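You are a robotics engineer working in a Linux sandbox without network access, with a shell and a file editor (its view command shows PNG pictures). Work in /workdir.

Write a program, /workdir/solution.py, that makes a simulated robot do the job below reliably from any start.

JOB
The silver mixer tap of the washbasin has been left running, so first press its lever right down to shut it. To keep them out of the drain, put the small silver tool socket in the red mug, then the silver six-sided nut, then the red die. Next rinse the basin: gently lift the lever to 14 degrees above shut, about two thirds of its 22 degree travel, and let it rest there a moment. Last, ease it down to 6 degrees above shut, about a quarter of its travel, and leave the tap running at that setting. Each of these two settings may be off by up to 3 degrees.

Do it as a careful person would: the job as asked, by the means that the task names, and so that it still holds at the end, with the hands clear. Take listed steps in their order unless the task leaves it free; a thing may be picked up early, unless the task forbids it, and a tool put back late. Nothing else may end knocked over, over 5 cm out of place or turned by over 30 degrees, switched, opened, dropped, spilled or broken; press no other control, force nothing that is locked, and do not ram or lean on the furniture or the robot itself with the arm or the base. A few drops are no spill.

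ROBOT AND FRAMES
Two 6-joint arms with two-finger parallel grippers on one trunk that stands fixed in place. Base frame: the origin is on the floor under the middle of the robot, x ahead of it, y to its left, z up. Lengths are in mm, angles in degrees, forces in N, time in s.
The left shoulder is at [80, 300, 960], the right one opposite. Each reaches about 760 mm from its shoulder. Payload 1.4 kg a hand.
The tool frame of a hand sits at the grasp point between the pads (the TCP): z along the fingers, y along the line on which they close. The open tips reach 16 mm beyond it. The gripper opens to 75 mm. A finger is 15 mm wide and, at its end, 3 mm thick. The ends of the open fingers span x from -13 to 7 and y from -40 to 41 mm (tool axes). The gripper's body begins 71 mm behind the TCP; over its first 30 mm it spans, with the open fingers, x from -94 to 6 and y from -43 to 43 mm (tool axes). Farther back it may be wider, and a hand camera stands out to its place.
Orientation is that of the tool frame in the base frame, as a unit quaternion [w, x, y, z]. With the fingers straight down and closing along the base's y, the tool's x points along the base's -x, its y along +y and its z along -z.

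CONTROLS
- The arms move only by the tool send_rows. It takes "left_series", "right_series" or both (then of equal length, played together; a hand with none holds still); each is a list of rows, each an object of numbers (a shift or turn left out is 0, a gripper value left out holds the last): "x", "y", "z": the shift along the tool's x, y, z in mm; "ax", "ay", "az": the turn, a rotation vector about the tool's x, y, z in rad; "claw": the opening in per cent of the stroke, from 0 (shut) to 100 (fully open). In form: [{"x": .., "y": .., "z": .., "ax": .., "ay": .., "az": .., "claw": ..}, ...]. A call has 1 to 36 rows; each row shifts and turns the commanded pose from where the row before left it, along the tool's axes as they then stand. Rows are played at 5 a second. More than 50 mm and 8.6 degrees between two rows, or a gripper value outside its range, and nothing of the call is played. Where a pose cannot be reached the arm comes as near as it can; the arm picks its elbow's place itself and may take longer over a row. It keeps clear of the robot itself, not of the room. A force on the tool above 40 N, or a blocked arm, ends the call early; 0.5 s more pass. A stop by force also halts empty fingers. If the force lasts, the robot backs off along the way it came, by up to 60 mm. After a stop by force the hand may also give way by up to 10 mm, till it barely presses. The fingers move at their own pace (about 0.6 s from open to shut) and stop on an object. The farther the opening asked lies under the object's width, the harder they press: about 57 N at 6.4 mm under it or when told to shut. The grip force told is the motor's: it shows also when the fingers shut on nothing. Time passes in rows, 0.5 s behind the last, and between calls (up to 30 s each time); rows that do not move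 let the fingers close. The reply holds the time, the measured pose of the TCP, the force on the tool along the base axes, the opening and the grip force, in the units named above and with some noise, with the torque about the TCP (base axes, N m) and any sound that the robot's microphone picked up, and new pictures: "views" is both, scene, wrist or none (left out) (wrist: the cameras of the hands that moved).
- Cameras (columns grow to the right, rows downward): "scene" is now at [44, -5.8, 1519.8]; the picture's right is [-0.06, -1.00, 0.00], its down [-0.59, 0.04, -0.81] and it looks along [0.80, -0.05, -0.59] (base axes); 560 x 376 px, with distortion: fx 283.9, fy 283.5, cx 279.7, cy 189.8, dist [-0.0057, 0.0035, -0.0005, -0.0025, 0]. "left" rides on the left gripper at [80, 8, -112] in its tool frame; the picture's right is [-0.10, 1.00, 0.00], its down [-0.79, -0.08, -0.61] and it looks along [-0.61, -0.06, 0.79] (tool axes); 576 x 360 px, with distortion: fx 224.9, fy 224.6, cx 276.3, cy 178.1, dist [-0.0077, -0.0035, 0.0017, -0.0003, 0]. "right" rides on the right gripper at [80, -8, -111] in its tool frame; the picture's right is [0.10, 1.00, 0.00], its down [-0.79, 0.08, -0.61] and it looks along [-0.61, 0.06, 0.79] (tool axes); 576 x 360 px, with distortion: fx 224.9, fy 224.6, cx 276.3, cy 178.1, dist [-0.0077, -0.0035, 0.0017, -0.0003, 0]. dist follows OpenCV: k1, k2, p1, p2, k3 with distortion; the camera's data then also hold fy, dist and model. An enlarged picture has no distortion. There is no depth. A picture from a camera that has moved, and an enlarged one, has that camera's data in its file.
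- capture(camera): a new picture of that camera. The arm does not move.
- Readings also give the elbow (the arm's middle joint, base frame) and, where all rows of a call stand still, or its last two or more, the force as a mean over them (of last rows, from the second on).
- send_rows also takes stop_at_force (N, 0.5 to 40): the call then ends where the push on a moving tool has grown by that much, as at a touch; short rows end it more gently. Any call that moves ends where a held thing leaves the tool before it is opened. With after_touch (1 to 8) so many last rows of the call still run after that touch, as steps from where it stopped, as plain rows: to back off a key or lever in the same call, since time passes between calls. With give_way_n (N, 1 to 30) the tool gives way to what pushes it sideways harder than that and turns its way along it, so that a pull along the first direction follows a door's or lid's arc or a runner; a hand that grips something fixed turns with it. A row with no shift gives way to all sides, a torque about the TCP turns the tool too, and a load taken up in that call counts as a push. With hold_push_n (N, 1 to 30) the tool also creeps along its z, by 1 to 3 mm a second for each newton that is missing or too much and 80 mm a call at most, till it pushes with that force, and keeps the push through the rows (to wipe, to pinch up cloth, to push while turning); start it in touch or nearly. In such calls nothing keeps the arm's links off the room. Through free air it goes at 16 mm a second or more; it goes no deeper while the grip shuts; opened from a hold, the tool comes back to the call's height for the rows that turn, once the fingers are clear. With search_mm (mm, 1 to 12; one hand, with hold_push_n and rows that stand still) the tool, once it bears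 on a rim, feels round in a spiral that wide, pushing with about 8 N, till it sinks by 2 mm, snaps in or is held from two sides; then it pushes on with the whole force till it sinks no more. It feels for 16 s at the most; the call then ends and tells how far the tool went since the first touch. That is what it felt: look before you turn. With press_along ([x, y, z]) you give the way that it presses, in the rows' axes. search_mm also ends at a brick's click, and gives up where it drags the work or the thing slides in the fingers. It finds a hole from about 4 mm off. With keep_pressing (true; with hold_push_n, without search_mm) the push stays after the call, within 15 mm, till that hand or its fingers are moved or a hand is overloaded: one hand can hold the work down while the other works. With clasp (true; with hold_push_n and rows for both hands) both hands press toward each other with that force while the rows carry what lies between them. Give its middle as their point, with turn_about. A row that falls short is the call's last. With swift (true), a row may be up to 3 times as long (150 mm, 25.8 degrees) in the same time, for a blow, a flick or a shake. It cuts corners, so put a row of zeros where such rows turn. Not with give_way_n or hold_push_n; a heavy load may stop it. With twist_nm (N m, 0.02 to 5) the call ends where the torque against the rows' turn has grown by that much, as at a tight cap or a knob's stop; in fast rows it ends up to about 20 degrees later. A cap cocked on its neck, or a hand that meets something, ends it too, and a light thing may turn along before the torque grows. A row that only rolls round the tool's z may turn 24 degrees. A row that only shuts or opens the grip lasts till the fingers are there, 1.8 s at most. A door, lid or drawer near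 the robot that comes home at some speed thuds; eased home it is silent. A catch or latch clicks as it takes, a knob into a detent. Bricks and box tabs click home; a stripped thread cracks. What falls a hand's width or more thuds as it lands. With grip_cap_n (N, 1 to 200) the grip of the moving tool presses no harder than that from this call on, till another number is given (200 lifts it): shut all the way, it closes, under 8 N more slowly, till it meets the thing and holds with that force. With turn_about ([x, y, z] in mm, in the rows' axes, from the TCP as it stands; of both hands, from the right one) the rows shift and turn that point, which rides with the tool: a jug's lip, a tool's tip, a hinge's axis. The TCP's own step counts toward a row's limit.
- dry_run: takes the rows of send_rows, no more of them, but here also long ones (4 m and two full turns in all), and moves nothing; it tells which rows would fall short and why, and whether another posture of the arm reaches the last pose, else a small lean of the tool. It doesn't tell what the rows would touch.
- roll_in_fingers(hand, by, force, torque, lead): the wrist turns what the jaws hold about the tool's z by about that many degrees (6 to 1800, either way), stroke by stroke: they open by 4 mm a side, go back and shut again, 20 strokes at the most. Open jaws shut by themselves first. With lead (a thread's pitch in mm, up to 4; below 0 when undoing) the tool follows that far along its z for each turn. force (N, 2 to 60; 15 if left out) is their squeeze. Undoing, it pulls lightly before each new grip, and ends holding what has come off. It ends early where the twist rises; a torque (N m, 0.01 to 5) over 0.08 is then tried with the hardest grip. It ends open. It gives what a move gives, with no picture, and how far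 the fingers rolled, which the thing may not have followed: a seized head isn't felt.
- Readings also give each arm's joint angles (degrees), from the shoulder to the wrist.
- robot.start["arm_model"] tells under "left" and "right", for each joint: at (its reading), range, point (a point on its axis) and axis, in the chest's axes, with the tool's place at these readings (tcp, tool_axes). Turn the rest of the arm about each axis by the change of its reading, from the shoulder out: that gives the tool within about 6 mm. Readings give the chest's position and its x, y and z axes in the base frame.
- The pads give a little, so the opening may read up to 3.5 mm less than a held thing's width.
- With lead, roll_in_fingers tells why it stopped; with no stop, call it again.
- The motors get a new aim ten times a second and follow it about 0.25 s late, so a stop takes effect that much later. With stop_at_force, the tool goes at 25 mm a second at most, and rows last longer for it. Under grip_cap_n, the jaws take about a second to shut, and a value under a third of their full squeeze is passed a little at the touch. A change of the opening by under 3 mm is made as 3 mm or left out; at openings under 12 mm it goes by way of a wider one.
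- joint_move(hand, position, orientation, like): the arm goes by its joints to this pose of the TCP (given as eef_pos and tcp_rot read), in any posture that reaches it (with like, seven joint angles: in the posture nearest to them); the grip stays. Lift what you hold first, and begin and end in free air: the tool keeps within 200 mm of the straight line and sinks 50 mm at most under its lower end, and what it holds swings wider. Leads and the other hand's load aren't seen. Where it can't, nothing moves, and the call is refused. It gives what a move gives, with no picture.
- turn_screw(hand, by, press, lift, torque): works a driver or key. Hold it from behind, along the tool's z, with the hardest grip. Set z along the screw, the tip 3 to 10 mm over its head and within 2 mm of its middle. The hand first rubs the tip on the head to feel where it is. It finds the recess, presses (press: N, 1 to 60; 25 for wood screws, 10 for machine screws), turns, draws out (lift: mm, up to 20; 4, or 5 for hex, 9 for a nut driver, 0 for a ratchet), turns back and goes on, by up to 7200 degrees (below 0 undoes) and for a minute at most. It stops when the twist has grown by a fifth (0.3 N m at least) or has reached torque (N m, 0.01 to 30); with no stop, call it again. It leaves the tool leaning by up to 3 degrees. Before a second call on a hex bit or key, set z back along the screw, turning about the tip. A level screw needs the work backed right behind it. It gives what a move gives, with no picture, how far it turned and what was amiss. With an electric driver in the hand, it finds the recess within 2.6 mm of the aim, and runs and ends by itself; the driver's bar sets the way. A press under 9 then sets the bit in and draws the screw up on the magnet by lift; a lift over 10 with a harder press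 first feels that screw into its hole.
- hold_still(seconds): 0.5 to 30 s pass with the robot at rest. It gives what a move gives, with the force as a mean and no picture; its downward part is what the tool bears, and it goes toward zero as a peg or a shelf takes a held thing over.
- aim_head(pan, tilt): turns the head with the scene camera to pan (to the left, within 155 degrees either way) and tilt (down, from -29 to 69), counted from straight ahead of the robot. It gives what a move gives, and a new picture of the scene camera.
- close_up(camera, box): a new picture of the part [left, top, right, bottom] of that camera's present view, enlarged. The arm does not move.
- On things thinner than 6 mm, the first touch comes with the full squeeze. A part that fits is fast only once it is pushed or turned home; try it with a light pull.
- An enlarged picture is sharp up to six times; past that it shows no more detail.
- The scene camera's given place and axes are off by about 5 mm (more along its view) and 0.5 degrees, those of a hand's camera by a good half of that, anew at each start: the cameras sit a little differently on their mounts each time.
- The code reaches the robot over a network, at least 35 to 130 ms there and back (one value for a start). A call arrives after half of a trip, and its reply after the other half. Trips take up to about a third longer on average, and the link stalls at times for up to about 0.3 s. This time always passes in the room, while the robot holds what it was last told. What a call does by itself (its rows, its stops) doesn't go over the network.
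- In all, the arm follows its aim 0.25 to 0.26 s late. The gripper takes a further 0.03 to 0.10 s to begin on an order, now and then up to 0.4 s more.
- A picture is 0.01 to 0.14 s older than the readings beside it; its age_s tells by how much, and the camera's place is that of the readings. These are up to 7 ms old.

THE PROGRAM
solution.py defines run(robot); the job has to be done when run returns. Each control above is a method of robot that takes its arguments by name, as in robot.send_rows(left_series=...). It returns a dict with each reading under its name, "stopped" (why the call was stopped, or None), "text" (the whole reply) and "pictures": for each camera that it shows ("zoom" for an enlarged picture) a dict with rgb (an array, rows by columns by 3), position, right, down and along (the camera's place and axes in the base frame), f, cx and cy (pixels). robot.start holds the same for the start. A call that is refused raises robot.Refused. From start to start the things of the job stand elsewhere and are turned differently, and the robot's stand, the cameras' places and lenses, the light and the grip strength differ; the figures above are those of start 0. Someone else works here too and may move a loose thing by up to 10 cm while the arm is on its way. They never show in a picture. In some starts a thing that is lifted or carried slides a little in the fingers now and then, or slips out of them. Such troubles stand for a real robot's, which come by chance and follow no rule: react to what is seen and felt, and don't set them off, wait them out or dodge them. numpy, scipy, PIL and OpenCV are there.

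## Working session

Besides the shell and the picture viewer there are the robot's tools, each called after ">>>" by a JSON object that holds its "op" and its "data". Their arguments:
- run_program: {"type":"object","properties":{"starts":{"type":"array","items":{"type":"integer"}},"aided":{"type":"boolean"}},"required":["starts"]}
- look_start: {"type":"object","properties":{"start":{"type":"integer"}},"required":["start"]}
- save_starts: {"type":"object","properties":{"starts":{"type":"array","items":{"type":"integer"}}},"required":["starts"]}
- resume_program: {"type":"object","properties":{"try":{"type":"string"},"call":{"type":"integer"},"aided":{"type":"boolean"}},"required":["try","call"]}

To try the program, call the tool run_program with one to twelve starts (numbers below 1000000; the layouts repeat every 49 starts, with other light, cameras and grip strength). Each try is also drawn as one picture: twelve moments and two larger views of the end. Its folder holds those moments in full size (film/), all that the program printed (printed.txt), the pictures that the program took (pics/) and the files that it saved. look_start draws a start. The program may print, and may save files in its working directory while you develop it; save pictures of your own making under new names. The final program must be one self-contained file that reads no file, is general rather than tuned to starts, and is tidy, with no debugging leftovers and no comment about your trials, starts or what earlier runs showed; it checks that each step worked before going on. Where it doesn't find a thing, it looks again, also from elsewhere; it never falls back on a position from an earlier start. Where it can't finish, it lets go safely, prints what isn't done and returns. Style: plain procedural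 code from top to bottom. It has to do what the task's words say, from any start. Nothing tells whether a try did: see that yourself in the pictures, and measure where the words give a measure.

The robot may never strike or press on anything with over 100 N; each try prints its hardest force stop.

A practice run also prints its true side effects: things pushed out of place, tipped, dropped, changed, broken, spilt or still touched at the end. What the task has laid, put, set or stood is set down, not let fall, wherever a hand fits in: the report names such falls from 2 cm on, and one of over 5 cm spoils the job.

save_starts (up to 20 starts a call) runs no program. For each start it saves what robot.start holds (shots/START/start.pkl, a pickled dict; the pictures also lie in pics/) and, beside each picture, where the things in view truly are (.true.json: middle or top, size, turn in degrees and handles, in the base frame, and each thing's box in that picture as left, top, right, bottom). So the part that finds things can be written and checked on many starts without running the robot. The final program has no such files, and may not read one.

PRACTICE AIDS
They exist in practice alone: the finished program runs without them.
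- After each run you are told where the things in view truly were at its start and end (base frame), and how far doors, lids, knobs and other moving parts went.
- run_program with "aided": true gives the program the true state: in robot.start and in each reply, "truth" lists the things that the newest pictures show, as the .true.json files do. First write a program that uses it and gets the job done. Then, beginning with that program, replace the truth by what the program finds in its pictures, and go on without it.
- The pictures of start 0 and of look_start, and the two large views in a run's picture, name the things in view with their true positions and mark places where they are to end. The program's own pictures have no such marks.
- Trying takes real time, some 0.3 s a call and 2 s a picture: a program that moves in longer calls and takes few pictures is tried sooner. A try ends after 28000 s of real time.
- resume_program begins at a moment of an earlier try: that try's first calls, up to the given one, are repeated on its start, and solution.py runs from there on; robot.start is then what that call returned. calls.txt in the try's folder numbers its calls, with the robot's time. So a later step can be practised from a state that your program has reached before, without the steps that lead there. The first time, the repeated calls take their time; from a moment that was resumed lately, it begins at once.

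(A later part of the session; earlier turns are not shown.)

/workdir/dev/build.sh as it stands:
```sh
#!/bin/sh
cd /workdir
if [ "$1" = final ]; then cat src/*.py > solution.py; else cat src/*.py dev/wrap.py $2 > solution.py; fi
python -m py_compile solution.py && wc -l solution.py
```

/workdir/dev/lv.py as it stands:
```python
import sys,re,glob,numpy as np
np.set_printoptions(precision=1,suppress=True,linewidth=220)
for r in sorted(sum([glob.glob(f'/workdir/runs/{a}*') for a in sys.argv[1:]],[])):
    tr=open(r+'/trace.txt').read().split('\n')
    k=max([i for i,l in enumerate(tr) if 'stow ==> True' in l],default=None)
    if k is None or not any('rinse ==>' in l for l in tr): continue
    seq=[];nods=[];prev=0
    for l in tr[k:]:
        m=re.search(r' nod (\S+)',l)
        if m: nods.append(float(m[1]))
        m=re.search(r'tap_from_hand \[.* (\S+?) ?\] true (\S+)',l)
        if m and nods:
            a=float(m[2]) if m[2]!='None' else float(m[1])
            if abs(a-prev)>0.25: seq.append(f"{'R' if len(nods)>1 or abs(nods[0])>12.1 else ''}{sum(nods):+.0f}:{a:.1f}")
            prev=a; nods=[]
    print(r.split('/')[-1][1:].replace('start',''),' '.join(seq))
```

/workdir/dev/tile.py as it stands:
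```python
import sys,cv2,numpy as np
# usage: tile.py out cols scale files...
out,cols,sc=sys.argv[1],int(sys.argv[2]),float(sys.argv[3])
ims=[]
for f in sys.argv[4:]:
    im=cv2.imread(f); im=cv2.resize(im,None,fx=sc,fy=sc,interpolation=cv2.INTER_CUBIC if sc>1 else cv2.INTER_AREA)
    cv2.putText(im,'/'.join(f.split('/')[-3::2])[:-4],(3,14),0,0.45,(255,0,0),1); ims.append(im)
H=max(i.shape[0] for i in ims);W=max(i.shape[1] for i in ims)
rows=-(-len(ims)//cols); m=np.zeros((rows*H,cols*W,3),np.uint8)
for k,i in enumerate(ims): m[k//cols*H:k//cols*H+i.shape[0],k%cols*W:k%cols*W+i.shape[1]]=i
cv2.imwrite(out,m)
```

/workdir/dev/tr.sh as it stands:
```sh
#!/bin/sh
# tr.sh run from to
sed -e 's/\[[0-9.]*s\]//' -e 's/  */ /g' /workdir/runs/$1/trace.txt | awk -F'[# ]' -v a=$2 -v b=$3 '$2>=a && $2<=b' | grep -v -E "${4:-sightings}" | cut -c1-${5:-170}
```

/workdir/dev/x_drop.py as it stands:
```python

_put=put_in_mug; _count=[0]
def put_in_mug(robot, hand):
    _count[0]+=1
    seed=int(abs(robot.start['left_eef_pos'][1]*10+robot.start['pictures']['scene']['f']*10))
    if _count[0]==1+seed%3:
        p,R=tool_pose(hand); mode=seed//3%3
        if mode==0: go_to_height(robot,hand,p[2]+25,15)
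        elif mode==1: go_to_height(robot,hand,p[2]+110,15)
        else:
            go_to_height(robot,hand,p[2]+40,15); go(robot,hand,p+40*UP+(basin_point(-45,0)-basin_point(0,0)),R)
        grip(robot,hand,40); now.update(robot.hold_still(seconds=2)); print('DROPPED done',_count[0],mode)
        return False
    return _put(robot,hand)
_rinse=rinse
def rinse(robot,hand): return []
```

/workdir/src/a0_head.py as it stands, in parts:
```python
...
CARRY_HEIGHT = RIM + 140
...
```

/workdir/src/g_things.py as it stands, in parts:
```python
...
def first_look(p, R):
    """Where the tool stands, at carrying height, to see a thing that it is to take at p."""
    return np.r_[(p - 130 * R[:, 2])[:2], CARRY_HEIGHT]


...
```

```bash
cd /workdir; for n in 1 3 4 6 7 8; do echo == $n; awk '/DROPPED/{f=1} f' runs/020_start$n/trace.txt | grep -E "survey|search_by|plan_grasp|==>|grip " | sed -e 's/\[[0-9.]*s\]//' -e 's/  */ /g' -e 's/mug [^|]*| //' | cut -c1-150 | head -$([ $n = 8 ] && echo 30 || echo 9); done
```

```text
== 1
#126 t147 survey die 0.70 [348, -267, 8]/36/0 e11 
#126 t147 plan_grasp die left swing 63 tilt 45 lean 0 gap 13 
#136 t160 grip left 0 -> 15.0 51.4 N at [498.2 91.2 866.5] 
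#136 t160 pick_up ==> True 
#145 t171 grip left 24 -> 23.9 0.0 N at [530.6 174. 936.7] 
#145 t171 put_in_mug ==> True 
#155 t174 survey die MISSING 
#155 t174 stow ==> True 
== 3
#84 t111 survey socket 0.62 [368, -91, 15]/0/0 e6 | nut 0.65 [357, -227, 6]/14/0 e7 | die 0.79 [356, -277, 10]/-1/0 e7 
#84 t111 plan_grasp socket right swing 0 tilt 25 lean 0 gap 52 
#96 t125 grip right 0 -> 14.8 59.0 N at [ 409.2 -260.4 864.7] 
#96 t125 pick_up ==> True 
#105 t137 grip right 24 -> 23.9 0.1 N at [ 609. -101.4 930.7] 
#105 t137 put_in_mug ==> True 
#115 t143 survey socket MISSING | nut 0.68 [357, -228, 6]/14/0 e7 | die 0.80 [356, -277, 10]/-1/0 e7 
#115 t143 stow ==> True 
#116 t143 survey nut 0.65 [357, -227, 6]/14/-0 e7 | die 0.79 [356, -277, 10]/-1/0 e7 
== 4
#91 t109 survey nut 0.63 [354, -222, 3]/40/-0 e6 | die 0.83 [348, -275, 7]/3/0 e7 
#91 t109 plan_grasp nut left swing -21 tilt 25 lean 0 gap 14 
#101 t121 grip left 0 -> 15.2 53.0 N at [491.6 41. 868.2] 
#101 t121 pick_up ==> True 
#110 t132 grip left 24 -> 24.1 0.0 N at [518.1 162.4 935.7] 
#110 t132 put_in_mug ==> True 
#120 t136 survey nut MISSING | die 0.83 [348, -275, 7]/3/0 e7 
#120 t136 stow ==> True 
#121 t136 survey die 0.83 [348, -275, 7]/3/0 e6 
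== 6
#125 t142 survey die 0.79 [133, -100, -131]/1/0 e19 
#125 t142 stow ==> False 
== 7
#134 t141 survey die MISSING 
#152 t184 search_by_hand die 0.00 None true [ 105.4 -716.9 -840.8] 
#152 t184 stow ==> False 
== 8
#128 t152 survey die 0.58 [251, -197, -128]/45/0 e8 
#128 t152 plan_grasp die right swing 42 tilt 35 lean 0 gap 9 
#130 t156 hover_over ==> False 
#133 t161 survey die 0.58 [251, -197, -128]/45/0 e8 
#133 t161 plan_grasp die right swing 42 tilt 35 lean 0 gap 9 
#135 t165 hover_over ==> False 
#138 t170 survey die 0.58 [251, -197, -128]/44/0 e8 
#138 t170 plan_grasp die right swing 42 tilt 35 lean 0 gap 9 
#140 t174 hover_over ==> False 
#143 t179 survey die 0.57 [251, -197, -128]/45/0 e8 
#143 t179 plan_grasp die right swing 84 tilt 39 lean -18 gap 34 
#162 t204 grip right 0 -> 0.0 45.8 N at [586.5 -35.7 730.4] 
#162 t204 pick_up ==> False 
#163 t205 grip right 34 -> 34.0 0.0 N at [586.4 -35.7 730.4] 
#169 t215 survey die 0.58 [247, -209, -127]/46/0 e8 
#169 t215 plan_grasp die right swing 42 tilt 26 lean -9 gap 33 
#187 t239 grip right 0 -> 15.0 60.0 N at [575.9 -15.2 730.7] 
#187 t239 pick_up ==> True 
#198 t254 grip right 24 -> 24.0 0.0 N at [505.7 129.4 939.5] 
#198 t254 put_in_mug ==> True 
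#208 t260 survey die MISSING 
#208 t260 stow ==> True 
```

```bash
cd /workdir && python dev/tile.py dev/t.png 4 0.55 runs/020_start8/dbg_130.jpg $(ls runs/020_start8/dbg_1[456]*.jpg | tail -9) $(ls runs/020_start8/dbg_18[0-7].jpg | tail -2); dev/tr.sh 020_start8 129 130; dev/tr.sh 020_start8 150 162 sightings 160
```

```text
#129 t156 go right [554.1 -86.8 990. ] err [-1.1 -1.5 -5.2] lean 2 q4 28 F [-2.9, -2.4, 0.0] 
#130 t156 thing_from_hand die None in tool None w 33.8 s0.12 
#130 t156 hover_over ==> False 
#150 t191 thing_from_hand die [ -7.8 -16.7 -10.6 3.1 3.8 43.8 0. ] in tool [55.1 2.4 64.2] w 33.8 s0.75 
#151 t193 go right [571.8 -37.5 758.7] err [-2.2 -1.8 -2.7] lean 1 q4 54 F [-6.9, -1.1, -0.1] 
#152 t193 thing_from_hand die [ -2.2 -16. -9. 2.9 3.1 43.9 0. ] in tool [17.9 0.1 39.7] w 33.8 s0.70 
#153 t194 go right [577.4 -36.7 760.2] err [-1.9 0.5 0.5] lean 0 q4 51 F [-7.1, -2.3, 1.4] 
#154 t194 thing_from_hand die [ -1.9 -20.7 -5.3 3.1 2.8 38.4 0. ] in tool [21.2 8.7 35.6] w 33.8 s0.69 
#155 t195 go right [577.7 -41.3 763.7] err [-1.7 -1.5 -3.1] lean 0 q4 52 F [7.3, 4.1, -1.4] 
#156 t195 thing_from_hand die [ -1.2 -21.9 -4.3 3.2 2.5 39.3 0. ] in tool [17.1 6.1 38.1] w 33.8 s0.70 
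#157 t198 go right [578.4 -42.5 731.7] err [-3.5 -0.8 -1.8] lean 1 q4 52 F [-7.6, -1.5, 2.0] 
#158 t198 thing_from_hand die [ 0.1 -17.9 -7.9 2.6 1.6 37.8 0. ] in tool [ 0.3 -5.9 19.7] w 33.8 s0.71 
#159 t199 go right [574.9 -43.3 747.9] err [-4.8 -0.8 -4.4] lean 1 q4 55 F [2.6, 0.7, -1.6] 
#160 t201 go right [582.5 -35.5 728.1] err [ 0.3 -0.6 1.7] lean 0 q4 47 F [-6.9, -3.8, 2.6] 
#161 t201 thing_from_hand die [ -2.5 -13.2 -6.2 2.4 3.1 44.3 0. ] in tool [-4. 3.8 16.8] w 33.8 s0.72 
#162 t204 grip right 0 -> 0.0 45.8 N at [586.5 -35.7 730.4] 
#162 t204 pick_up ==> False 
```

View /workdir/dev/t.png

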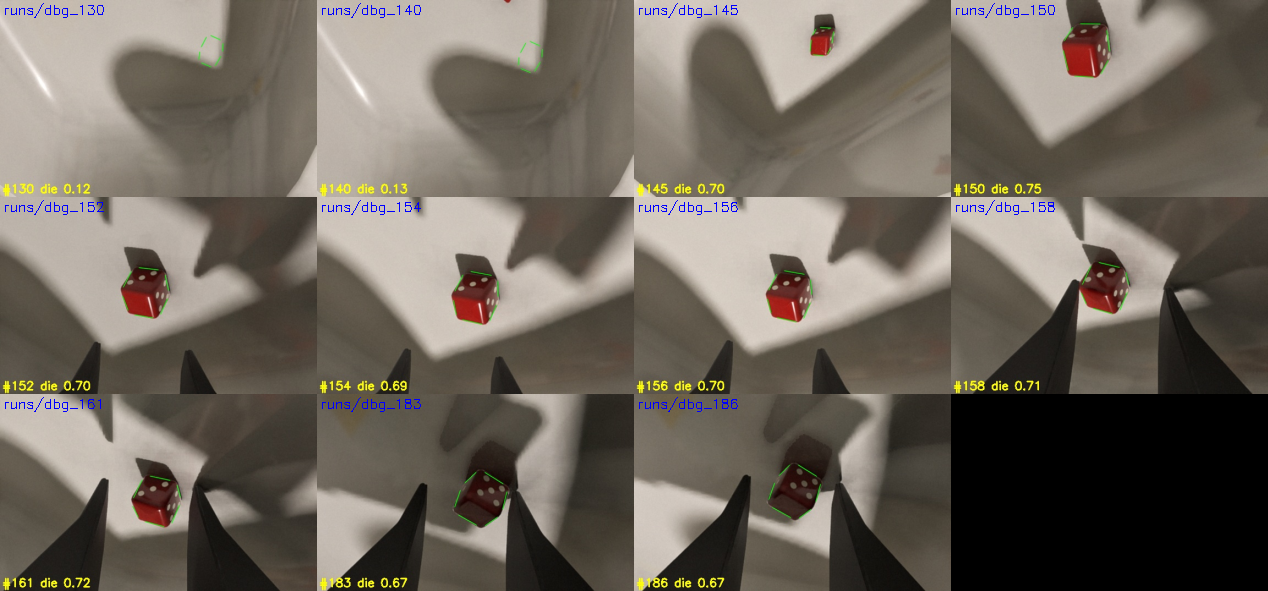

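```bash
cd /workdir && python - <<'EOF'
def sub(f,a,b):
    s=open(f).read(); assert s.count(a)==1,(f,a,s.count(a)); open(f,'w').write(s.replace(a,b))
sub('src/g_things.py','(p - 130 * R[:, 2])[:2]','(p - (CARRY_HEIGHT - p[2]) * R[:, 2])[:2]')
EOF
dev/build.sh dev
```

```text
1241 solution.py
```

>>> {"op": "run_program", "data": {"starts": [49,51,52,54,59,60,63,65,68,70,74,78], "aided": true}}

```text
start 49: the program ran to its end; ended at 231 s after 202 calls; force stops 0; side effects: none; picture: runs/021_start49/film.png
truly, at the start (base frame, mm): tap lever middle [859.0, -200.0, 1001.0], turned to 20.0 degrees (shut 0.0, open 22.0); socket middle [499.0, 25.0, 863.0], turned -17.0 degrees; mug middle [540.0, 151.0, 898.0], turned 91.0 degrees; nut middle [514.0, -100.0, 854.0], turned -92.0 degrees; dice middle [507.0, 61.0, 858.0], turned 157.0 degrees
truly, at the end (base frame, mm): tap lever middle [856.0, -200.0, 998.0], turned to 7.6 degrees (shut 0.0, open 22.0); socket middle [543.0, 133.0, 864.0], turned 66.0 degrees; mug middle [540.0, 151.0, 898.0], turned 91.0 degrees; dice middle [558.0, 146.0, 864.0], turned 152.0 degrees; guest towel middle [523.0, -672.0, 1114.0], its own corners [[451.0, -684.0, 987.0], [610.0, -686.0, 993.0], [590.0, -659.0, 991.0], [431.0, -663.0, 1000.0]], 7% lying open
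truly, parts that move: tap lever turns from 0 (shut) to 22 (open) degrees: 20 at the start, -0 to 20 on the way, 7.6 at the end; soap dispenser pump slides from 0 (shut) to 13 (open) mm: -0 at the start, -0 to -0 on the way, -0 at the end; left vanity unit door turns from 0 (shut) to 108 (open) degrees: 0 at the start, 0 to 0 on the way, 0 at the end
The job is done.

start 51: the program ran to its end; ended at 216 s after 191 calls; force stops 0; side effects: none; picture: runs/021_start51/film.png
truly, at the start (base frame, mm): tap lever middle [719.0, -479.0, 1001.0], turned to 20.0 degrees (shut 0.0, open 22.0); socket middle [482.0, -213.0, 863.0], turned -26.0 degrees; mug middle [700.0, -5.0, 898.0], turned 51.0 degrees; nut middle [593.0, -90.0, 854.0], turned -129.0 degrees; dice middle [618.0, -59.0, 858.0], turned -129.0 degrees; plug middle [670.0, -568.0, 863.0], turned -129.0 degrees; right vanity unit door middle [327.0, -417.0, 461.0], turned to 0.0 degrees (shut 0.0, open 108.0)
truly, at the end (base frame, mm): tap lever middle [717.0, -477.0, 998.0], turned to 6.9 degrees (shut 0.0, open 22.0); mug middle [700.0, -5.0, 898.0], turned 51.0 degrees; nut middle [706.0, -22.0, 864.0], turned -10.0 degrees; dice middle [684.0, -39.0, 864.0], turned -80.0 degrees; guest towel middle [158.0, -625.0, 1114.0], its own corners [[95.0, -588.0, 987.0], [216.0, -692.0, 993.0], [218.0, -658.0, 991.0], [94.0, -559.0, 1000.0]], 7% lying open; soap dispenser pump middle [544.0, -725.0, 1008.0], slid to -0.0 (shut 0.0, open 13.0); soap dispenser middle [536.0, -730.0, 918.0], turned -149.0 degrees
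truly, parts that move: tap lever turns from 0 (shut) to 22 (open) degrees: 20 at the start, -0 to 20 on the way, 6.9 at the end; right vanity unit door turns from 0 (shut) to 108 (open) degrees: 0 at the start, 0 to 0 on the way, 0 at the end; soap dispenser pump slides from 0 (shut) to 13 (open) mm: -0 at the start, -0 to -0 on the way, -0 at the end; left vanity unit door turns from 0 (shut) to 108 (open) degrees: 0 at the start, 0 to 0 on the way, 0 at the end
The job is done.

start 52: the program ran to its end; ended at 227 s after 196 calls; force stops 0; side effects: none; picture: runs/021_start52/film.png
truly, at the start (base frame, mm): tap lever middle [611.0, -566.0, 1001.0], turned to 20.0 degrees (shut 0.0, open 22.0); socket middle [408.0, -269.0, 863.0], turned -132.0 degrees; mug middle [615.0, -90.0, 898.0], turned 48.0 degrees; nut middle [504.0, -171.0, 854.0], turned -132.0 degrees; dice middle [537.0, -134.0, 858.0], turned -91.0 degrees; plug middle [557.0, -651.0, 863.0], turned -132.0 degrees
truly, at the end (base frame, mm): tap lever middle [608.0, -563.0, 998.0], turned to 7.2 degrees (shut 0.0, open 22.0); mug middle [616.0, -90.0, 898.0], turned 48.0 degrees; guest towel middle [43.0, -683.0, 1114.0], its own corners [[-18.0, -643.0, 987.0], [97.0, -752.0, 993.0], [101.0, -719.0, 991.0], [-18.0, -614.0, 1000.0]], 7% lying open; soap dispenser pump middle [424.0, -802.0, 1008.0], slid to -0.0 (shut 0.0, open 13.0); soap dispenser middle [415.0, -806.0, 918.0], turned -152.0 degrees; plug middle [557.0, -651.0, 863.0], turned -132.0 degrees
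truly, parts that move: tap lever turns from 0 (shut) to 22 (open) degrees: 20 at the start, -0 to 20 on the way, 7.2 at the end; soap dispenser pump slides from 0 (shut) to 13 (open) mm: -0 at the start, -0 to -0 on the way, -0 at the end; left vanity unit door turns from 0 (shut) to 108 (open) degrees: 0 at the start, 0 to 0 on the way, 0 at the end
The job is done.

start 54: the program ran to its end; ended at 219 s after 199 calls; force stops 0; side effects: none; picture: runs/021_start54/film.png
truly, at the start (base frame, mm): tap lever middle [813.0, -132.0, 1001.0], turned to 20.0 degrees (shut 0.0, open 22.0); socket middle [461.0, 28.0, 863.0], turned 71.0 degrees; mug middle [505.0, 230.0, 898.0], turned 89.0 degrees; nut middle [474.0, 111.0, 854.0], turned 165.0 degrees; dice middle [478.0, 145.0, 858.0], turned 30.0 degrees; guest towel middle [461.0, -593.0, 1114.0], its own corners [[389.0, -602.0, 987.0], [548.0, -610.0, 993.0], [528.0, -582.0, 991.0], [370.0, -581.0, 1000.0]], 7% lying open; right vanity unit door middle [465.0, -325.0, 461.0], turned to 0.0 degrees (shut 0.0, open 108.0); plug middle [828.0, -232.0, 863.0], turned -91.0 degrees
truly, at the end (base frame, mm): tap lever middle [809.0, -132.0, 998.0], turned to 6.9 degrees (shut 0.0, open 22.0); socket middle [523.0, 217.0, 864.0], turned -175.0 degrees; mug middle [504.0, 230.0, 898.0], turned 89.0 degrees; guest towel middle [461.0, -593.0, 1114.0], its own corners [[389.0, -602.0, 987.0], [548.0, -610.0, 993.0], [528.0, -582.0, 991.0], [370.0, -581.0, 1000.0]], 7% lying open
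truly, parts that move: tap lever turns from 0 (shut) to 22 (open) degrees: 20 at the start, -0 to 20 on the way, 6.9 at the end; right vanity unit door turns from 0 (shut) to 108 (open) degrees: 0 at the start, 0 to 0 on the way, 0 at the end; soap dispenser pump slides from 0 (shut) to 13 (open) mm: -0 at the start, -0 to -0 on the way, -0 at the end; left vanity unit door turns from 0 (shut) to 108 (open) degrees: 0 at the start, 0 to 0 on the way, 0 at the end
The job is done.

start 59: the program ran to its end; ended at 258 s after 261 calls; force stops 0; side effects: none; picture: runs/021_start59/film.png
truly, at the start (base frame, mm): tap lever middle [865.0, -157.0, 1001.0], turned to 20.0 degrees (shut 0.0, open 22.0); socket middle [515.0, 39.0, 863.0], turned 35.0 degrees; mug middle [541.0, 190.0, 898.0], turned 92.0 degrees; nut middle [501.0, -35.0, 854.0], turned -100.0 degrees; dice middle [520.0, 110.0, 858.0], turned -179.0 degrees; right vanity unit door middle [527.0, -366.0, 461.0], turned to 0.0 degrees (shut 0.0, open 108.0)
truly, at the end (base frame, mm): tap lever middle [862.0, -157.0, 998.0], turned to 6.5 degrees (shut 0.0, open 22.0); socket middle [545.0, 185.0, 864.0], turned -173.0 degrees; mug middle [541.0, 190.0, 898.0], turned 92.0 degrees; nut middle [536.0, 151.0, 864.0], turned -28.0 degrees; dice middle [527.0, 169.0, 869.0], turned 47.0 degrees; guest towel middle [535.0, -634.0, 1114.0], its own corners [[463.0, -646.0, 987.0], [622.0, -646.0, 993.0], [602.0, -620.0, 991.0], [443.0, -626.0, 1000.0]], 7% lying open
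truly, parts that move: tap lever turns from 0 (shut) to 22 (open) degrees: 20 at the start, -0 to 20 on the way, 6.5 at the end; right vanity unit door turns from 0 (shut) to 108 (open) degrees: 0 at the start, 0 to 0 on the way, 0 at the end; soap dispenser pump slides from 0 (shut) to 13 (open) mm: -0 at the start, -0 to -0 on the way, -0 at the end; left vanity unit door turns from 0 (shut) to 108 (open) degrees: 0 at the start, 0 to 0 on the way, 0 at the end
The job is done.

start 60: the program ran to its end; ended at 207 s after 196 calls; force stops 0; side effects: none; picture: runs/021_start60/film.png
truly, at the start (base frame, mm): tap lever middle [854.0, -246.0, 1001.0], turned to 20.0 degrees (shut 0.0, open 22.0); socket middle [513.0, -179.0, 863.0], turned -55.0 degrees; mug middle [563.0, 129.0, 898.0], turned 87.0 degrees; nut middle [511.0, 3.0, 854.0], turned 81.0 degrees; dice middle [509.0, -41.0, 858.0], turned -58.0 degrees
truly, at the end (base frame, mm): tap lever middle [850.0, -246.0, 997.0], turned to 6.2 degrees (shut 0.0, open 22.0); mug middle [563.0, 129.0, 898.0], turned 87.0 degrees; nut middle [578.0, 99.0, 864.0], turned 113.0 degrees; dice middle [557.0, 104.0, 864.0], turned -15.0 degrees; guest towel middle [481.0, -690.0, 1114.0], its own corners [[408.0, -697.0, 987.0], [567.0, -711.0, 993.0], [549.0, -683.0, 991.0], [391.0, -674.0, 1000.0]], 7% lying open
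truly, parts that move: tap lever turns from 0 (shut) to 22 (open) degrees: 20 at the start, -0 to 20 on the way, 6.2 at the end; soap dispenser pump slides from 0 (shut) to 13 (open) mm: -0 at the start, -0 to -0 on the way, -0 at the end; left vanity unit door turns from 0 (shut) to 108 (open) degrees: 0 at the start, 0 to 0 on the way, 0 at the end
The job is done.

start 63: the program ran to its end; ended at 226 s after 203 calls; force stops 0; side effects: none; picture: runs/021_start63/film.png
truly, at the start (base frame, mm): tap lever middle [841.0, -109.0, 1001.0], turned to 20.0 degrees (shut 0.0, open 22.0); socket middle [483.0, -52.0, 863.0], turned 180.0 degrees; mug middle [492.0, 212.0, 898.0], turned 96.0 degrees; nut middle [470.0, 51.0, 854.0], turned -48.0 degrees; dice middle [475.0, 128.0, 858.0], turned 67.0 degrees; guest towel middle [550.0, -609.0, 1114.0], its own corners [[479.0, -628.0, 987.0], [637.0, -615.0, 993.0], [615.0, -590.0, 991.0], [458.0, -609.0, 1000.0]], 7% lying open; toothbrush middle [806.0, 233.0, 948.0], turned 125.0 degrees; plastic cup middle [818.0, 211.0, 900.0], turned -83.0 degrees; right vanity unit door middle [520.0, -343.0, 461.0], turned to 0.0 degrees (shut 0.0, open 108.0); toothbrush middle [831.0, 189.0, 948.0], turned -59.0 degrees
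truly, at the end (base frame, mm): tap lever middle [838.0, -109.0, 997.0], turned to 5.5 degrees (shut 0.0, open 22.0); socket middle [489.0, 212.0, 864.0], turned 90.0 degrees; mug middle [491.0, 211.0, 898.0], turned 97.0 degrees; nut middle [495.0, 193.0, 860.0], turned -19.0 degrees; dice middle [492.0, 174.0, 864.0], turned 81.0 degrees; guest towel middle [550.0, -609.0, 1114.0], its own corners [[479.0, -628.0, 987.0], [637.0, -615.0, 993.0], [615.0, -590.0, 991.0], [458.0, -609.0, 1000.0]], 7% lying open
truly, parts that move: tap lever turns from 0 (shut) to 22 (open) degrees: 20 at the start, -0 to 20 on the way, 5.5 at the end; right vanity unit door turns from 0 (shut) to 108 (open) degrees: 0 at the start, 0 to 0 on the way, 0 at the end; soap dispenser pump slides from 0 (shut) to 13 (open) mm: -0 at the start, -0 to -0 on the way, -0 at the end; left vanity unit door turns from 0 (shut) to 108 (open) degrees: 0 at the start, 0 to 0 on the way, 0 at the end
The job is done.

start 65: the program ran to its end; ended at 218 s after 193 calls; force stops 0; side effects: none; picture: runs/021_start65/film.png
truly, at the start (base frame, mm): tap lever middle [609.0, -595.0, 1001.0], turned to 20.0 degrees (shut 0.0, open 22.0); socket middle [445.0, -245.0, 863.0], turned -102.0 degrees; mug middle [594.0, -121.0, 898.0], turned 51.0 degrees; nut middle [479.0, -199.0, 854.0], turned 151.0 degrees; dice middle [512.0, -174.0, 858.0], turned -129.0 degrees; toothbrush middle [815.0, -380.0, 948.0], turned -105.0 degrees; plastic cup middle [822.0, -356.0, 900.0], turned -129.0 degrees; toothbrush middle [829.0, -332.0, 948.0], turned 79.0 degrees; left vanity unit door middle [465.0, -225.0, 461.0], turned to 0.0 degrees (shut 0.0, open 108.0)
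truly, at the end (base frame, mm): tap lever middle [607.0, -593.0, 997.0], turned to 5.5 degrees (shut 0.0, open 22.0); mug middle [595.0, -121.0, 898.0], turned 51.0 degrees; guest towel middle [47.0, -736.0, 1114.0], its own corners [[-16.0, -699.0, 987.0], [104.0, -803.0, 993.0], [106.0, -770.0, 991.0], [-17.0, -670.0, 1000.0]], 7% lying open; soap dispenser pump middle [432.0, -839.0, 1008.0], slid to -0.0 (shut 0.0, open 13.0); plug middle [559.0, -684.0, 863.0], turned -129.0 degrees; soap dispenser middle [424.0, -844.0, 918.0], turned -149.0 degrees
truly, parts that move: tap lever turns from 0 (shut) to 22 (open) degrees: 20 at the start, -0 to 20 on the way, 5.5 at the end; left vanity unit door turns from 0 (shut) to 108 (open) degrees: 0 at the start, 0 to 0 on the way, 0 at the end; soap dispenser pump slides from 0 (shut) to 13 (open) mm: -0 at the start, -0 to -0 on the way, -0 at the end
The job is done.

start 68: the program ran to its end; ended at 227 s after 218 calls; force stops 0; side effects: none; picture: runs/021_start68/film.png
truly, at the start (base frame, mm): tap lever middle [851.0, -104.0, 1001.0], turned to 20.0 degrees (shut 0.0, open 22.0); socket middle [491.0, 36.0, 863.0], turned 75.0 degrees; mug middle [516.0, 233.0, 898.0], turned 94.0 degrees; nut middle [495.0, 97.0, 854.0], turned -86.0 degrees; dice middle [501.0, 153.0, 858.0], turned 4.0 degrees; guest towel middle [537.0, -591.0, 1114.0], its own corners [[465.0, -606.0, 987.0], [624.0, -601.0, 993.0], [603.0, -575.0, 991.0], [445.0, -586.0, 1000.0]], 7% lying open; right vanity unit door middle [520.0, -324.0, 461.0], turned to 0.0 degrees (shut 0.0, open 108.0)
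truly, at the end (base frame, mm): tap lever middle [847.0, -104.0, 997.0], turned to 4.9 degrees (shut 0.0, open 22.0); socket middle [516.0, 207.0, 864.0], turned 78.0 degrees; mug middle [515.0, 233.0, 898.0], turned 94.0 degrees; nut middle [498.0, 226.0, 860.0], turned -58.0 degrees; guest towel middle [537.0, -591.0, 1114.0], its own corners [[465.0, -606.0, 987.0], [624.0, -601.0, 993.0], [603.0, -575.0, 991.0], [445.0, -586.0, 1000.0]], 7% lying open
truly, parts that move: tap lever turns from 0 (shut) to 22 (open) degrees: 20 at the start, -0 to 22 on the way, 4.9 at the end; right vanity unit door turns from 0 (shut) to 108 (open) degrees: 0 at the start, 0 to 0 on the way, 0 at the end; soap dispenser pump slides from 0 (shut) to 13 (open) mm: -0 at the start, -0 to -0 on the way, -0 at the end; left vanity unit door turns from 0 (shut) to 108 (open) degrees: 0 at the start, 0 to 0 on the way, 0 at the end
The job is done.

start 70: the program ran to its end; ended at 220 s after 196 calls; force stops 0; side effects: none; picture: runs/021_start70/film.png
truly, at the start (base frame, mm): tap lever middle [810.0, -253.0, 1001.0], turned to 20.0 degrees (shut 0.0, open 22.0); socket middle [467.0, -85.0, 863.0], turned -114.0 degrees; mug middle [522.0, 125.0, 898.0], turned 86.0 degrees; nut middle [471.0, 0.0, 854.0], turned -57.0 degrees; dice middle [471.0, -33.0, 858.0], turned 89.0 degrees; plug middle [820.0, -354.0, 863.0], turned -94.0 degrees; right vanity unit door middle [452.0, -427.0, 461.0], turned to 0.0 degrees (shut 0.0, open 108.0)
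truly, at the end (base frame, mm): tap lever middle [806.0, -253.0, 998.0], turned to 6.5 degrees (shut 0.0, open 22.0); mug middle [522.0, 125.0, 898.0], turned 86.0 degrees; nut middle [506.0, 121.0, 865.0], turned 44.0 degrees; guest towel middle [434.0, -694.0, 1114.0], its own corners [[361.0, -699.0, 987.0], [519.0, -715.0, 993.0], [501.0, -687.0, 991.0], [343.0, -677.0, 1000.0]], 7% lying open
truly, parts that move: tap lever turns from 0 (shut) to 22 (open) degrees: 20 at the start, -0 to 20 on the way, 6.5 at the end; right vanity unit door turns from 0 (shut) to 108 (open) degrees: 0 at the start, 0 to 0 on the way, 0 at the end; soap dispenser pump slides from 0 (shut) to 13 (open) mm: -0 at the start, -0 to -0 on the way, -0 at the end; left vanity unit door turns from 0 (shut) to 108 (open) degrees: 0 at the start, 0 to 0 on the way, 0 at the end
The job is done.

start 74: the program ran to its end; ended at 208 s after 197 calls; force stops 0; side effects: none; picture: runs/021_start74/film.png
truly, at the start (base frame, mm): tap lever middle [855.0, -184.0, 1001.0], turned to 20.0 degrees (shut 0.0, open 22.0); socket middle [507.0, 12.0, 863.0], turned 10.0 degrees; mug middle [545.0, 176.0, 898.0], turned 90.0 degrees; nut middle [515.0, 43.0, 854.0], turned -90.0 degrees; dice middle [504.0, 74.0, 858.0], turned 176.0 degrees; right vanity unit door middle [508.0, -379.0, 461.0], turned to 0.0 degrees (shut 0.0, open 108.0)
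truly, at the end (base frame, mm): tap lever middle [851.0, -184.0, 998.0], turned to 6.4 degrees (shut 0.0, open 22.0); socket middle [549.0, 139.0, 864.0], turned -49.0 degrees; mug middle [545.0, 176.0, 898.0], turned 90.0 degrees; nut middle [559.0, 169.0, 860.0], turned -10.0 degrees; dice middle [532.0, 166.0, 864.0], turned 150.0 degrees; guest towel middle [505.0, -647.0, 1114.0], its own corners [[433.0, -656.0, 987.0], [592.0, -663.0, 993.0], [572.0, -636.0, 991.0], [414.0, -635.0, 1000.0]], 7% lying open
truly, parts that move: tap lever turns from 0 (shut) to 22 (open) degrees: 20 at the start, -0 to 20 on the way, 6.4 at the end; right vanity unit door turns from 0 (shut) to 108 (open) degrees: 0 at the start, 0 to 0 on the way, 0 at the end; soap dispenser pump slides from 0 (shut) to 13 (open) mm: -0 at the start, -0 to -0 on the way, -0 at the end; left vanity unit door turns from 0 (shut) to 108 (open) degrees: 0 at the start, 0 to 0 on the way, 0 at the end
The job is done.

start 78: the program ran to its end; ended at 224 s after 202 calls; force stops 0; side effects: none; picture: runs/021_start78/film.png
truly, at the start (base frame, mm): tap lever middle [848.0, -299.0, 1001.0], turned to 20.0 degrees (shut 0.0, open 22.0); socket middle [524.0, -79.0, 863.0], turned -95.0 degrees; mug middle [569.0, 86.0, 898.0], turned 85.0 degrees; nut middle [527.0, -44.0, 854.0], turned -95.0 degrees; dice middle [521.0, -10.0, 858.0], turned 12.0 degrees
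truly, at the end (base frame, mm): tap lever middle [844.0, -298.0, 997.0], turned to 5.3 degrees (shut 0.0, open 22.0); mug middle [569.0, 86.0, 898.0], turned 85.0 degrees; nut middle [583.0, 87.0, 864.0], turned -66.0 degrees; dice middle [587.0, 65.0, 864.0], turned -176.0 degrees; guest towel middle [462.0, -731.0, 1114.0], its own corners [[389.0, -735.0, 987.0], [546.0, -754.0, 993.0], [529.0, -725.0, 991.0], [372.0, -712.0, 1000.0]], 7% lying open
truly, parts that move: tap lever turns from 0 (shut) to 22 (open) degrees: 20 at the start, -0 to 20 on the way, 5.3 at the end; soap dispenser pump slides from 0 (shut) to 13 (open) mm: -0 at the start, -0 to -0 on the way, -0 at the end; left vanity unit door turns from 0 (shut) to 108 (open) degrees: 0 at the start, 0 to 0 on the way, 0 at the end
The job is done.
```

```bash
cd /workdir && python dev/lv.py 021; python dev/sum.py 021 | grep -v moved | cut -c1-130; k=$(grep -n "stow ==> True" runs/021_start68/trace.txt | tail -1 | sed 's/.*#\([0-9]*\) .*/\1/'); dev/tr.sh 021_start68 $k $((k+26)) "sightings|survey" 175
```

```text
21_49 +12:0.9 +12:7.0 +5:9.8 +2:11.0 +1:13.0 -5:11.0 -2:9.7 -1:8.5 -1:7.6
21_51 +12:2.4 +10:8.3 +4:11.4 +1:12.8 +1:14.4 -6:12.6 -4:10.0 -1:8.6 -1:7.0
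21_52 +12:2.5 +11:7.9 +4:10.2 +2:13.2 R-29:13.8 -6:13.4 -5:13.1 -5:11.5 -3:10.0 -1:8.0 -1:7.2
21_54 +12:0.3 +12:2.7 +10:12.7 +1:13.0 R-37:13.9 -6:12.5 -4:10.7 -2:9.7 -1:7.7 -1:7.0
21_59 +12:0.3 +12:4.5 +8:9.9 +2:11.0 +1:12.4 +1:15.9 R-37:16.9 -1:15.9 -1:14.2 -6:12.7 -5:10.3 -2:9.8 -1:8.7 -1:6.6
21_60 +12:1.9 +11:8.9 +3:10.7 +1:12.8 R-29:13.1 -5:11.8 -4:10.6 -2:9.5 -1:9.2 -1:7.8 -1:6.2
21_63 +12:0.8 +12:6.0 +6:10.0 +1:11.4 +1:13.1 -5:12.1 -4:10.5 -2:8.9 -1:8.0 -1:7.5 -1:5.6
21_65 +12:2.9 +10:10.9 +1:12.4 +1:13.8 R-30:14.2 -6:13.7 -5:11.4 -3:10.6 -2:9.6 -1:8.9 -1:8.4 -1:5.6
21_68 +12:1.5 +12:5.5 +7:10.2 +12:21.7 R-35:22.0 -6:20.6 -4:19.3 -3:17.5 -1:16.4 -1:15.3 R+28:14.9 -7:13.9 -6:11.6 -2:11.0 -2:9.7 -1:9.4 -1:7.7 -1:5.0
21_70 +12:2.0 +11:9.1 +3:11.2 +1:13.0 -5:12.6 -5:12.2 -4:9.7 -1:8.4 -1:6.6
21_74 +12:1.1 +12:4.2 +9:11.4 +1:13.8 -6:13.1 -5:10.9 -2:9.7 -1:9.1 -1:8.0 -1:6.4
21_78 +12:0.9 +11:7.3 +5:10.7 +1:12.6 +1:14.4 -8:12.5 -5:11.4 -3:10.4 -2:9.7 -1:8.3 -1:7.3 -1:5.4
021_start49 angle err [-0.6,0.1] hold [13.1] end 7.6 min tap score 0.48 calls 203 The job is done.
   G/rel [-1. 1.7 8.2] [ 1.5 1.9 15.4] [ 1.7 -1.8 9.3]
021_start51 angle err [-0.7,4.6] hold [14.5] end 6.9 min tap score 0.49 calls 192 The job is done.
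   G/rel [ 2.5 -0.5 3.7] [ 3.7 -1.3 12.5] [ 2.2 -0.9 7.5]
021_start52 angle err [-0.4,1.3] hold [13.8] end 7.2 min tap score 0.5 calls 197 The job is done.
   G/rel [-2.3 -1.6 7.6] [ 1.7 -2.5 14. ] [-0.1 -0.6 12.4]
021_start54 angle err [-0.6,0.4] hold [13.9] end 6.9 min tap score 0.52 calls 200 The job is done.
   G/rel [-4.1 -1.6 9. ] [ 0.3 1.2 12.2] [ 2.8 -4. 11.6]
021_start59 angle err [-0.5,0.4] hold [14.2] end 6.5 min tap score 0.48 calls 262 The job is done.
   G/rel [-1.8 -0.2 6.3] [ 0.9 -1.3 14. ] [ 0.4 -2. 16.1]
021_start60 angle err [-0.6,0.8] hold [13.1] end 6.2 min tap score 0.49 calls 197 The job is done.
   G/rel [-3.6 -3.1 9.6] [ 3.3 0.1 13.3] [1.6 0.6 8.8]
021_start63 angle err [-0.5,0.7] hold [13.2] end 5.5 min tap score 0.51 calls 204 The job is done.
   G/rel [-2. 1.3 6.4] [ 1.8 1.9 12.4] [-0.4 0.6 11. ]
021_start65 angle err [-0.6,0.4] hold [14.2] end 5.5 min tap score 0.52 calls 194 The job is done.
   G/rel [-0.2 -0.2 7.1] [ 2. -2.4 12.5] [ 1.2 -2.3 9. ]
021_start68 angle err [-10.8,1.0] hold [14.9] end 4.9 min tap score 0.42 calls 219 The job is done.
   G/rel [-3.6 -0.3 6.4] [ 0.4 0.1 13.6] [2.3 1.2 8.5]
021_start70 angle err [-0.6,0.7] hold [13.1] end 6.5 min tap score 0.49 calls 197 The job is done.
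   G/rel [3.8 0.1 4.3] [ 3.5 -2. 11.9] [1.1 2.5 8.8]
021_start74 angle err [-0.8,0.6] hold [13.9] end 6.4 min tap score 0.49 calls 198 The job is done.
   G/rel [ 4.7 -1.3 3.7] [-0.6 0.9 15.1] [-1. -1.1 11.8]
021_start78 angle err [-0.7,2.4] hold [14.5] end 5.3 min tap score 0.48 calls 203 The job is done.
   G/rel [-4.1 1.4 14.3] [ 3.8 -3.9 13.7] [-0.1 -1.3 12.7]
#136 t143 stow ==> True 
#137 t147 go right [ 648.7 -131.4 1023.5] err [ 0.1 1.3 -3.2] lean 0 q4 105 F [-4.7, -1.7, 0.5] 
#138 t147 angle_by_gap fit 1.0 gap 1.0 true -0.0 
#138 t147 tap_from_hand [20.4 4.8 13.5 -0.7 -1.1 1. 1. ] true -0.0 off [ -0.4 19.8 148.3] F [-4.7, -1.7, 0.5] s0.50 
#139 t150 go right [ 732.4 -117.1 1030.9] err [-0.5 1.6 -0.7] lean 0 q4 75 F [-7.6, -1.8, 1.2] 
#140 t150 angle_by_gap fit -0.6 gap -0.6 true -0.0 
#140 t150 tap_from_hand [14.1 1.3 13.7 -0.6 -2.1 1.4 -0. ] true -0.0 off [-4.3 -2.3 58.1] F [-7.6, -1.8, 1.2] s0.52 
#141 t152 go right [ 758.1 -115.4 1025.4] err [ 0.5 1. -0.5] lean 0 q4 64 F [-8.9, -1.1, -0.2] 
#142 t152 angle_by_gap fit -0.4 gap -0.4 true -0.0 
#142 t152 tap_from_hand [12.7 1.8 13.7 -0.6 -2.2 1.5 -0. ] true -0.0 off [-0.3 0.3 29.9] F [-8.9, -1.1, -0.2] s0.54 
#143 t154 go right [ 788.1 -109.6 1023.5] err [-0.2 1.3 -0.7] lean 0 q4 45 F [-17.6, -2.3, 0.2] 
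#144 t154 angle_by_gap fit -0.4 gap -0.4 true -0.0 
#144 t154 tap_from_hand [11.5 2.6 13.5 -0.9 -2.6 1.8 -0. ] true -0.0 off [-0.5 -0.1 -1.3] F [-17.6, -2.3, 0.2] s0.47 
#145 t156 nod 12.0 z 1032.3 
#146 t156 angle_by_gap fit -0.4 gap -0.4 true -0.0 
#146 t156 tap_from_hand [10.7 2.8 14.7 -1. -2.9 1.6 -0. ] true -0.0 off [-0.2 -8.8 -3.4] F [0.9, -0.1, 1.0] s0.46 
#147 t158 nod 12.0 z 1039.7 
#148 t158 angle_by_gap fit -0.5 gap -0.5 true 0.1 
#148 t158 tap_from_hand [10.9 2.2 14.9 -0.9 -3. 1.4 -0. ] true 0.1 off [ 0.3 -16. -4.1] F [3.0, 1.5, 1.1] s0.46 
#149 t160 nod 12.0 z 1039.6 
#150 t160 angle_by_gap fit -0.4 gap -0.4 true 0.1 
#150 t160 tap_from_hand [10.9 2.1 15.3 -1. -3.1 1.5 -0. ] true 0.1 off [ 0.1 -15.5 -4.8] F [-1.5, 0.9, 0.3] s0.46 
#151 t162 nod 12.0 z 1041.0 
#152 t162 angle_by_gap fit 1.0 gap 1.0 true 1.5 
#152 t162 tap_from_hand [10.3 2.4 16.5 -0.9 -3.1 1.4 1. ] true 1.5 off [ 0.1 -14.3 -5.4] F [1.9, 0.6, -0.1] s0.49 
#153 t165 nod 12.0 z 1045.2 
#154 t165 angle_by_gap fit 5.3 gap 5.2 true 5.5 
#154 t165 tap_from_hand [10.7 1.9 16.5 -0.9 -3.2 1.4 5.3] true 5.5 off [ -0. -12.9 -5.5] F [-0.9, 0.1, 0.0] s0.50 
#155 t166 nod 7.1 z 1049.6 
#156 t166 angle_by_gap fit -0.6 gap -0.6 true 10.2 
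#156 t166 tap_from_hand [10.5 1.8 17. -0.4 -3.9 1.9 -0. ] true 10.2 off [ -0.7 -24.5 -6.9] F [-0.7, 0.4, -1.1] s0.48 
#157 t168 nod 12.0 z 1062.5 
#158 t168 angle_by_gap fit 21.6 gap 21.3 true 21.7 
#158 t168 tap_from_hand [10.3 1.4 16.3 -0.7 -3.1 1.1 21.4] true 21.7 off [ 0.3 -9.1 -5.1] F [-8.0, -1.2, -1.3] s0.50 
#159 t170 nod -9.8 z 1062.6 
#160 t172 nod -9.9 z 1062.3 
#161 t173 nod -9.6 z 1058.0 
#162 t174 nod -5.3 z 1054.2 
```

```bash
cd /workdir && grep -h angle_by_gap runs/021_start{51,78}/trace.txt | awk '{e=($5+$7)/2-$9; if (e>1.5||e<-1.5) print}' | cut -c1-80; python dev/tile.py dev/t.png 2 1.0 runs/021_start68/dbg_15[468].jpg runs/021_start51/dbg_0$(grep -h angle_by_gap runs/021_start51/trace.txt | awk '{e=($5+$7)/2-$9; if (e>1.5||e<-1.5) print substr($1,2)}' | head -1).jpg
```

```text
#135 t157 angle_by_gap fit 3.1 gap 6.1 true -0.0 [0.0s]
#137 t160 angle_by_gap fit 3.7 gap 4.2 true -0.0 [0.0s]
#139 t162 angle_by_gap fit 2.3 gap 2.3 true -0.0 [0.0s]
#31 t38 angle_by_gap fit 2.4 gap 2.4 true -0.0 [0.0s][ WARN:0@0.013] global loadsave.cpp:275 findDecoder imread_('runs/021_start51/dbg_0135.jpg'): can't open/read file: check file path/integrity
Traceback (most recent call last):
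  File "/workdir/dev/tile.py", line 6, in <module>
    im=cv2.imread(f); im=cv2.resize(im,None,fx=sc,fy=sc,interpolation=cv2.INTER_CUBIC if sc>1 else cv2.INTER_AREA)
                         ~~~~~~~~~~^^^^^^^^^^^^^^^^^^^^^^^^^^^^^^^^^^^^^^^^^^^^^^^^^^^^^^^^^^^^^^^^^^^^^^^^^^^^^^^
cv2.error: OpenCV(4.12.0) /io/opencv/modules/imgproc/src/resize.cpp:4208: error: (-215:Assertion failed) !ssize.empty() in function 'resize'
```

View /workdir/dev/t.png

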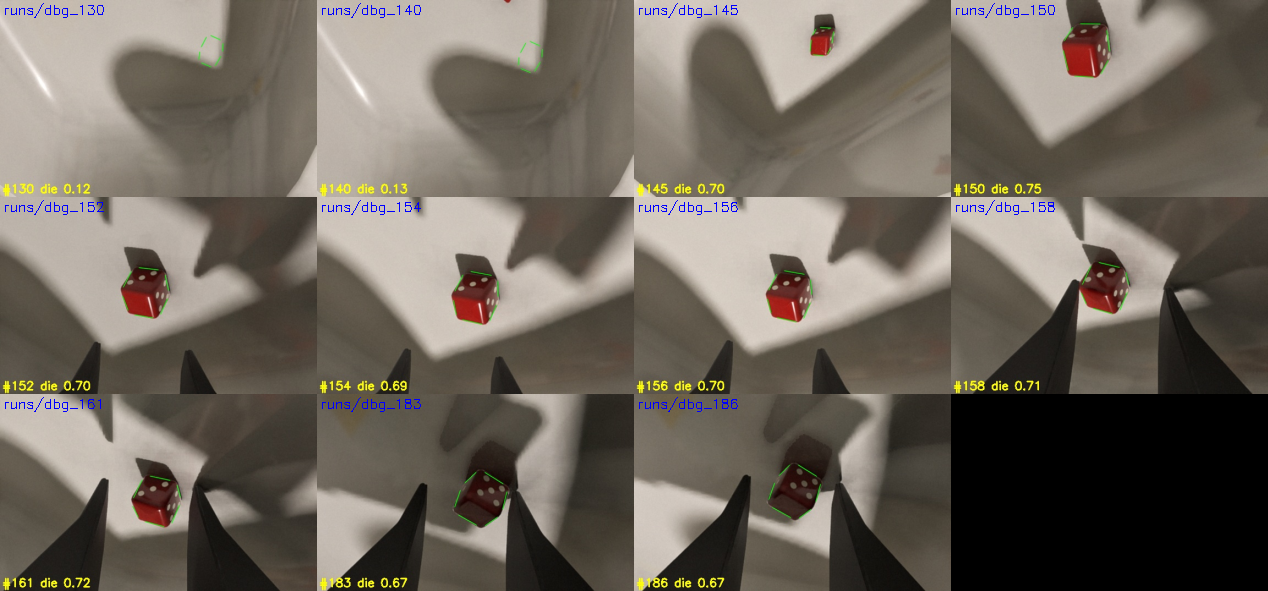

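```bash
cd /workdir && python dev/tile.py dev/t.png 2 1.1 runs/021_start68/dbg_15[46].jpg runs/021_start51/dbg_13[59].jpg
```

```text
(no output)
```

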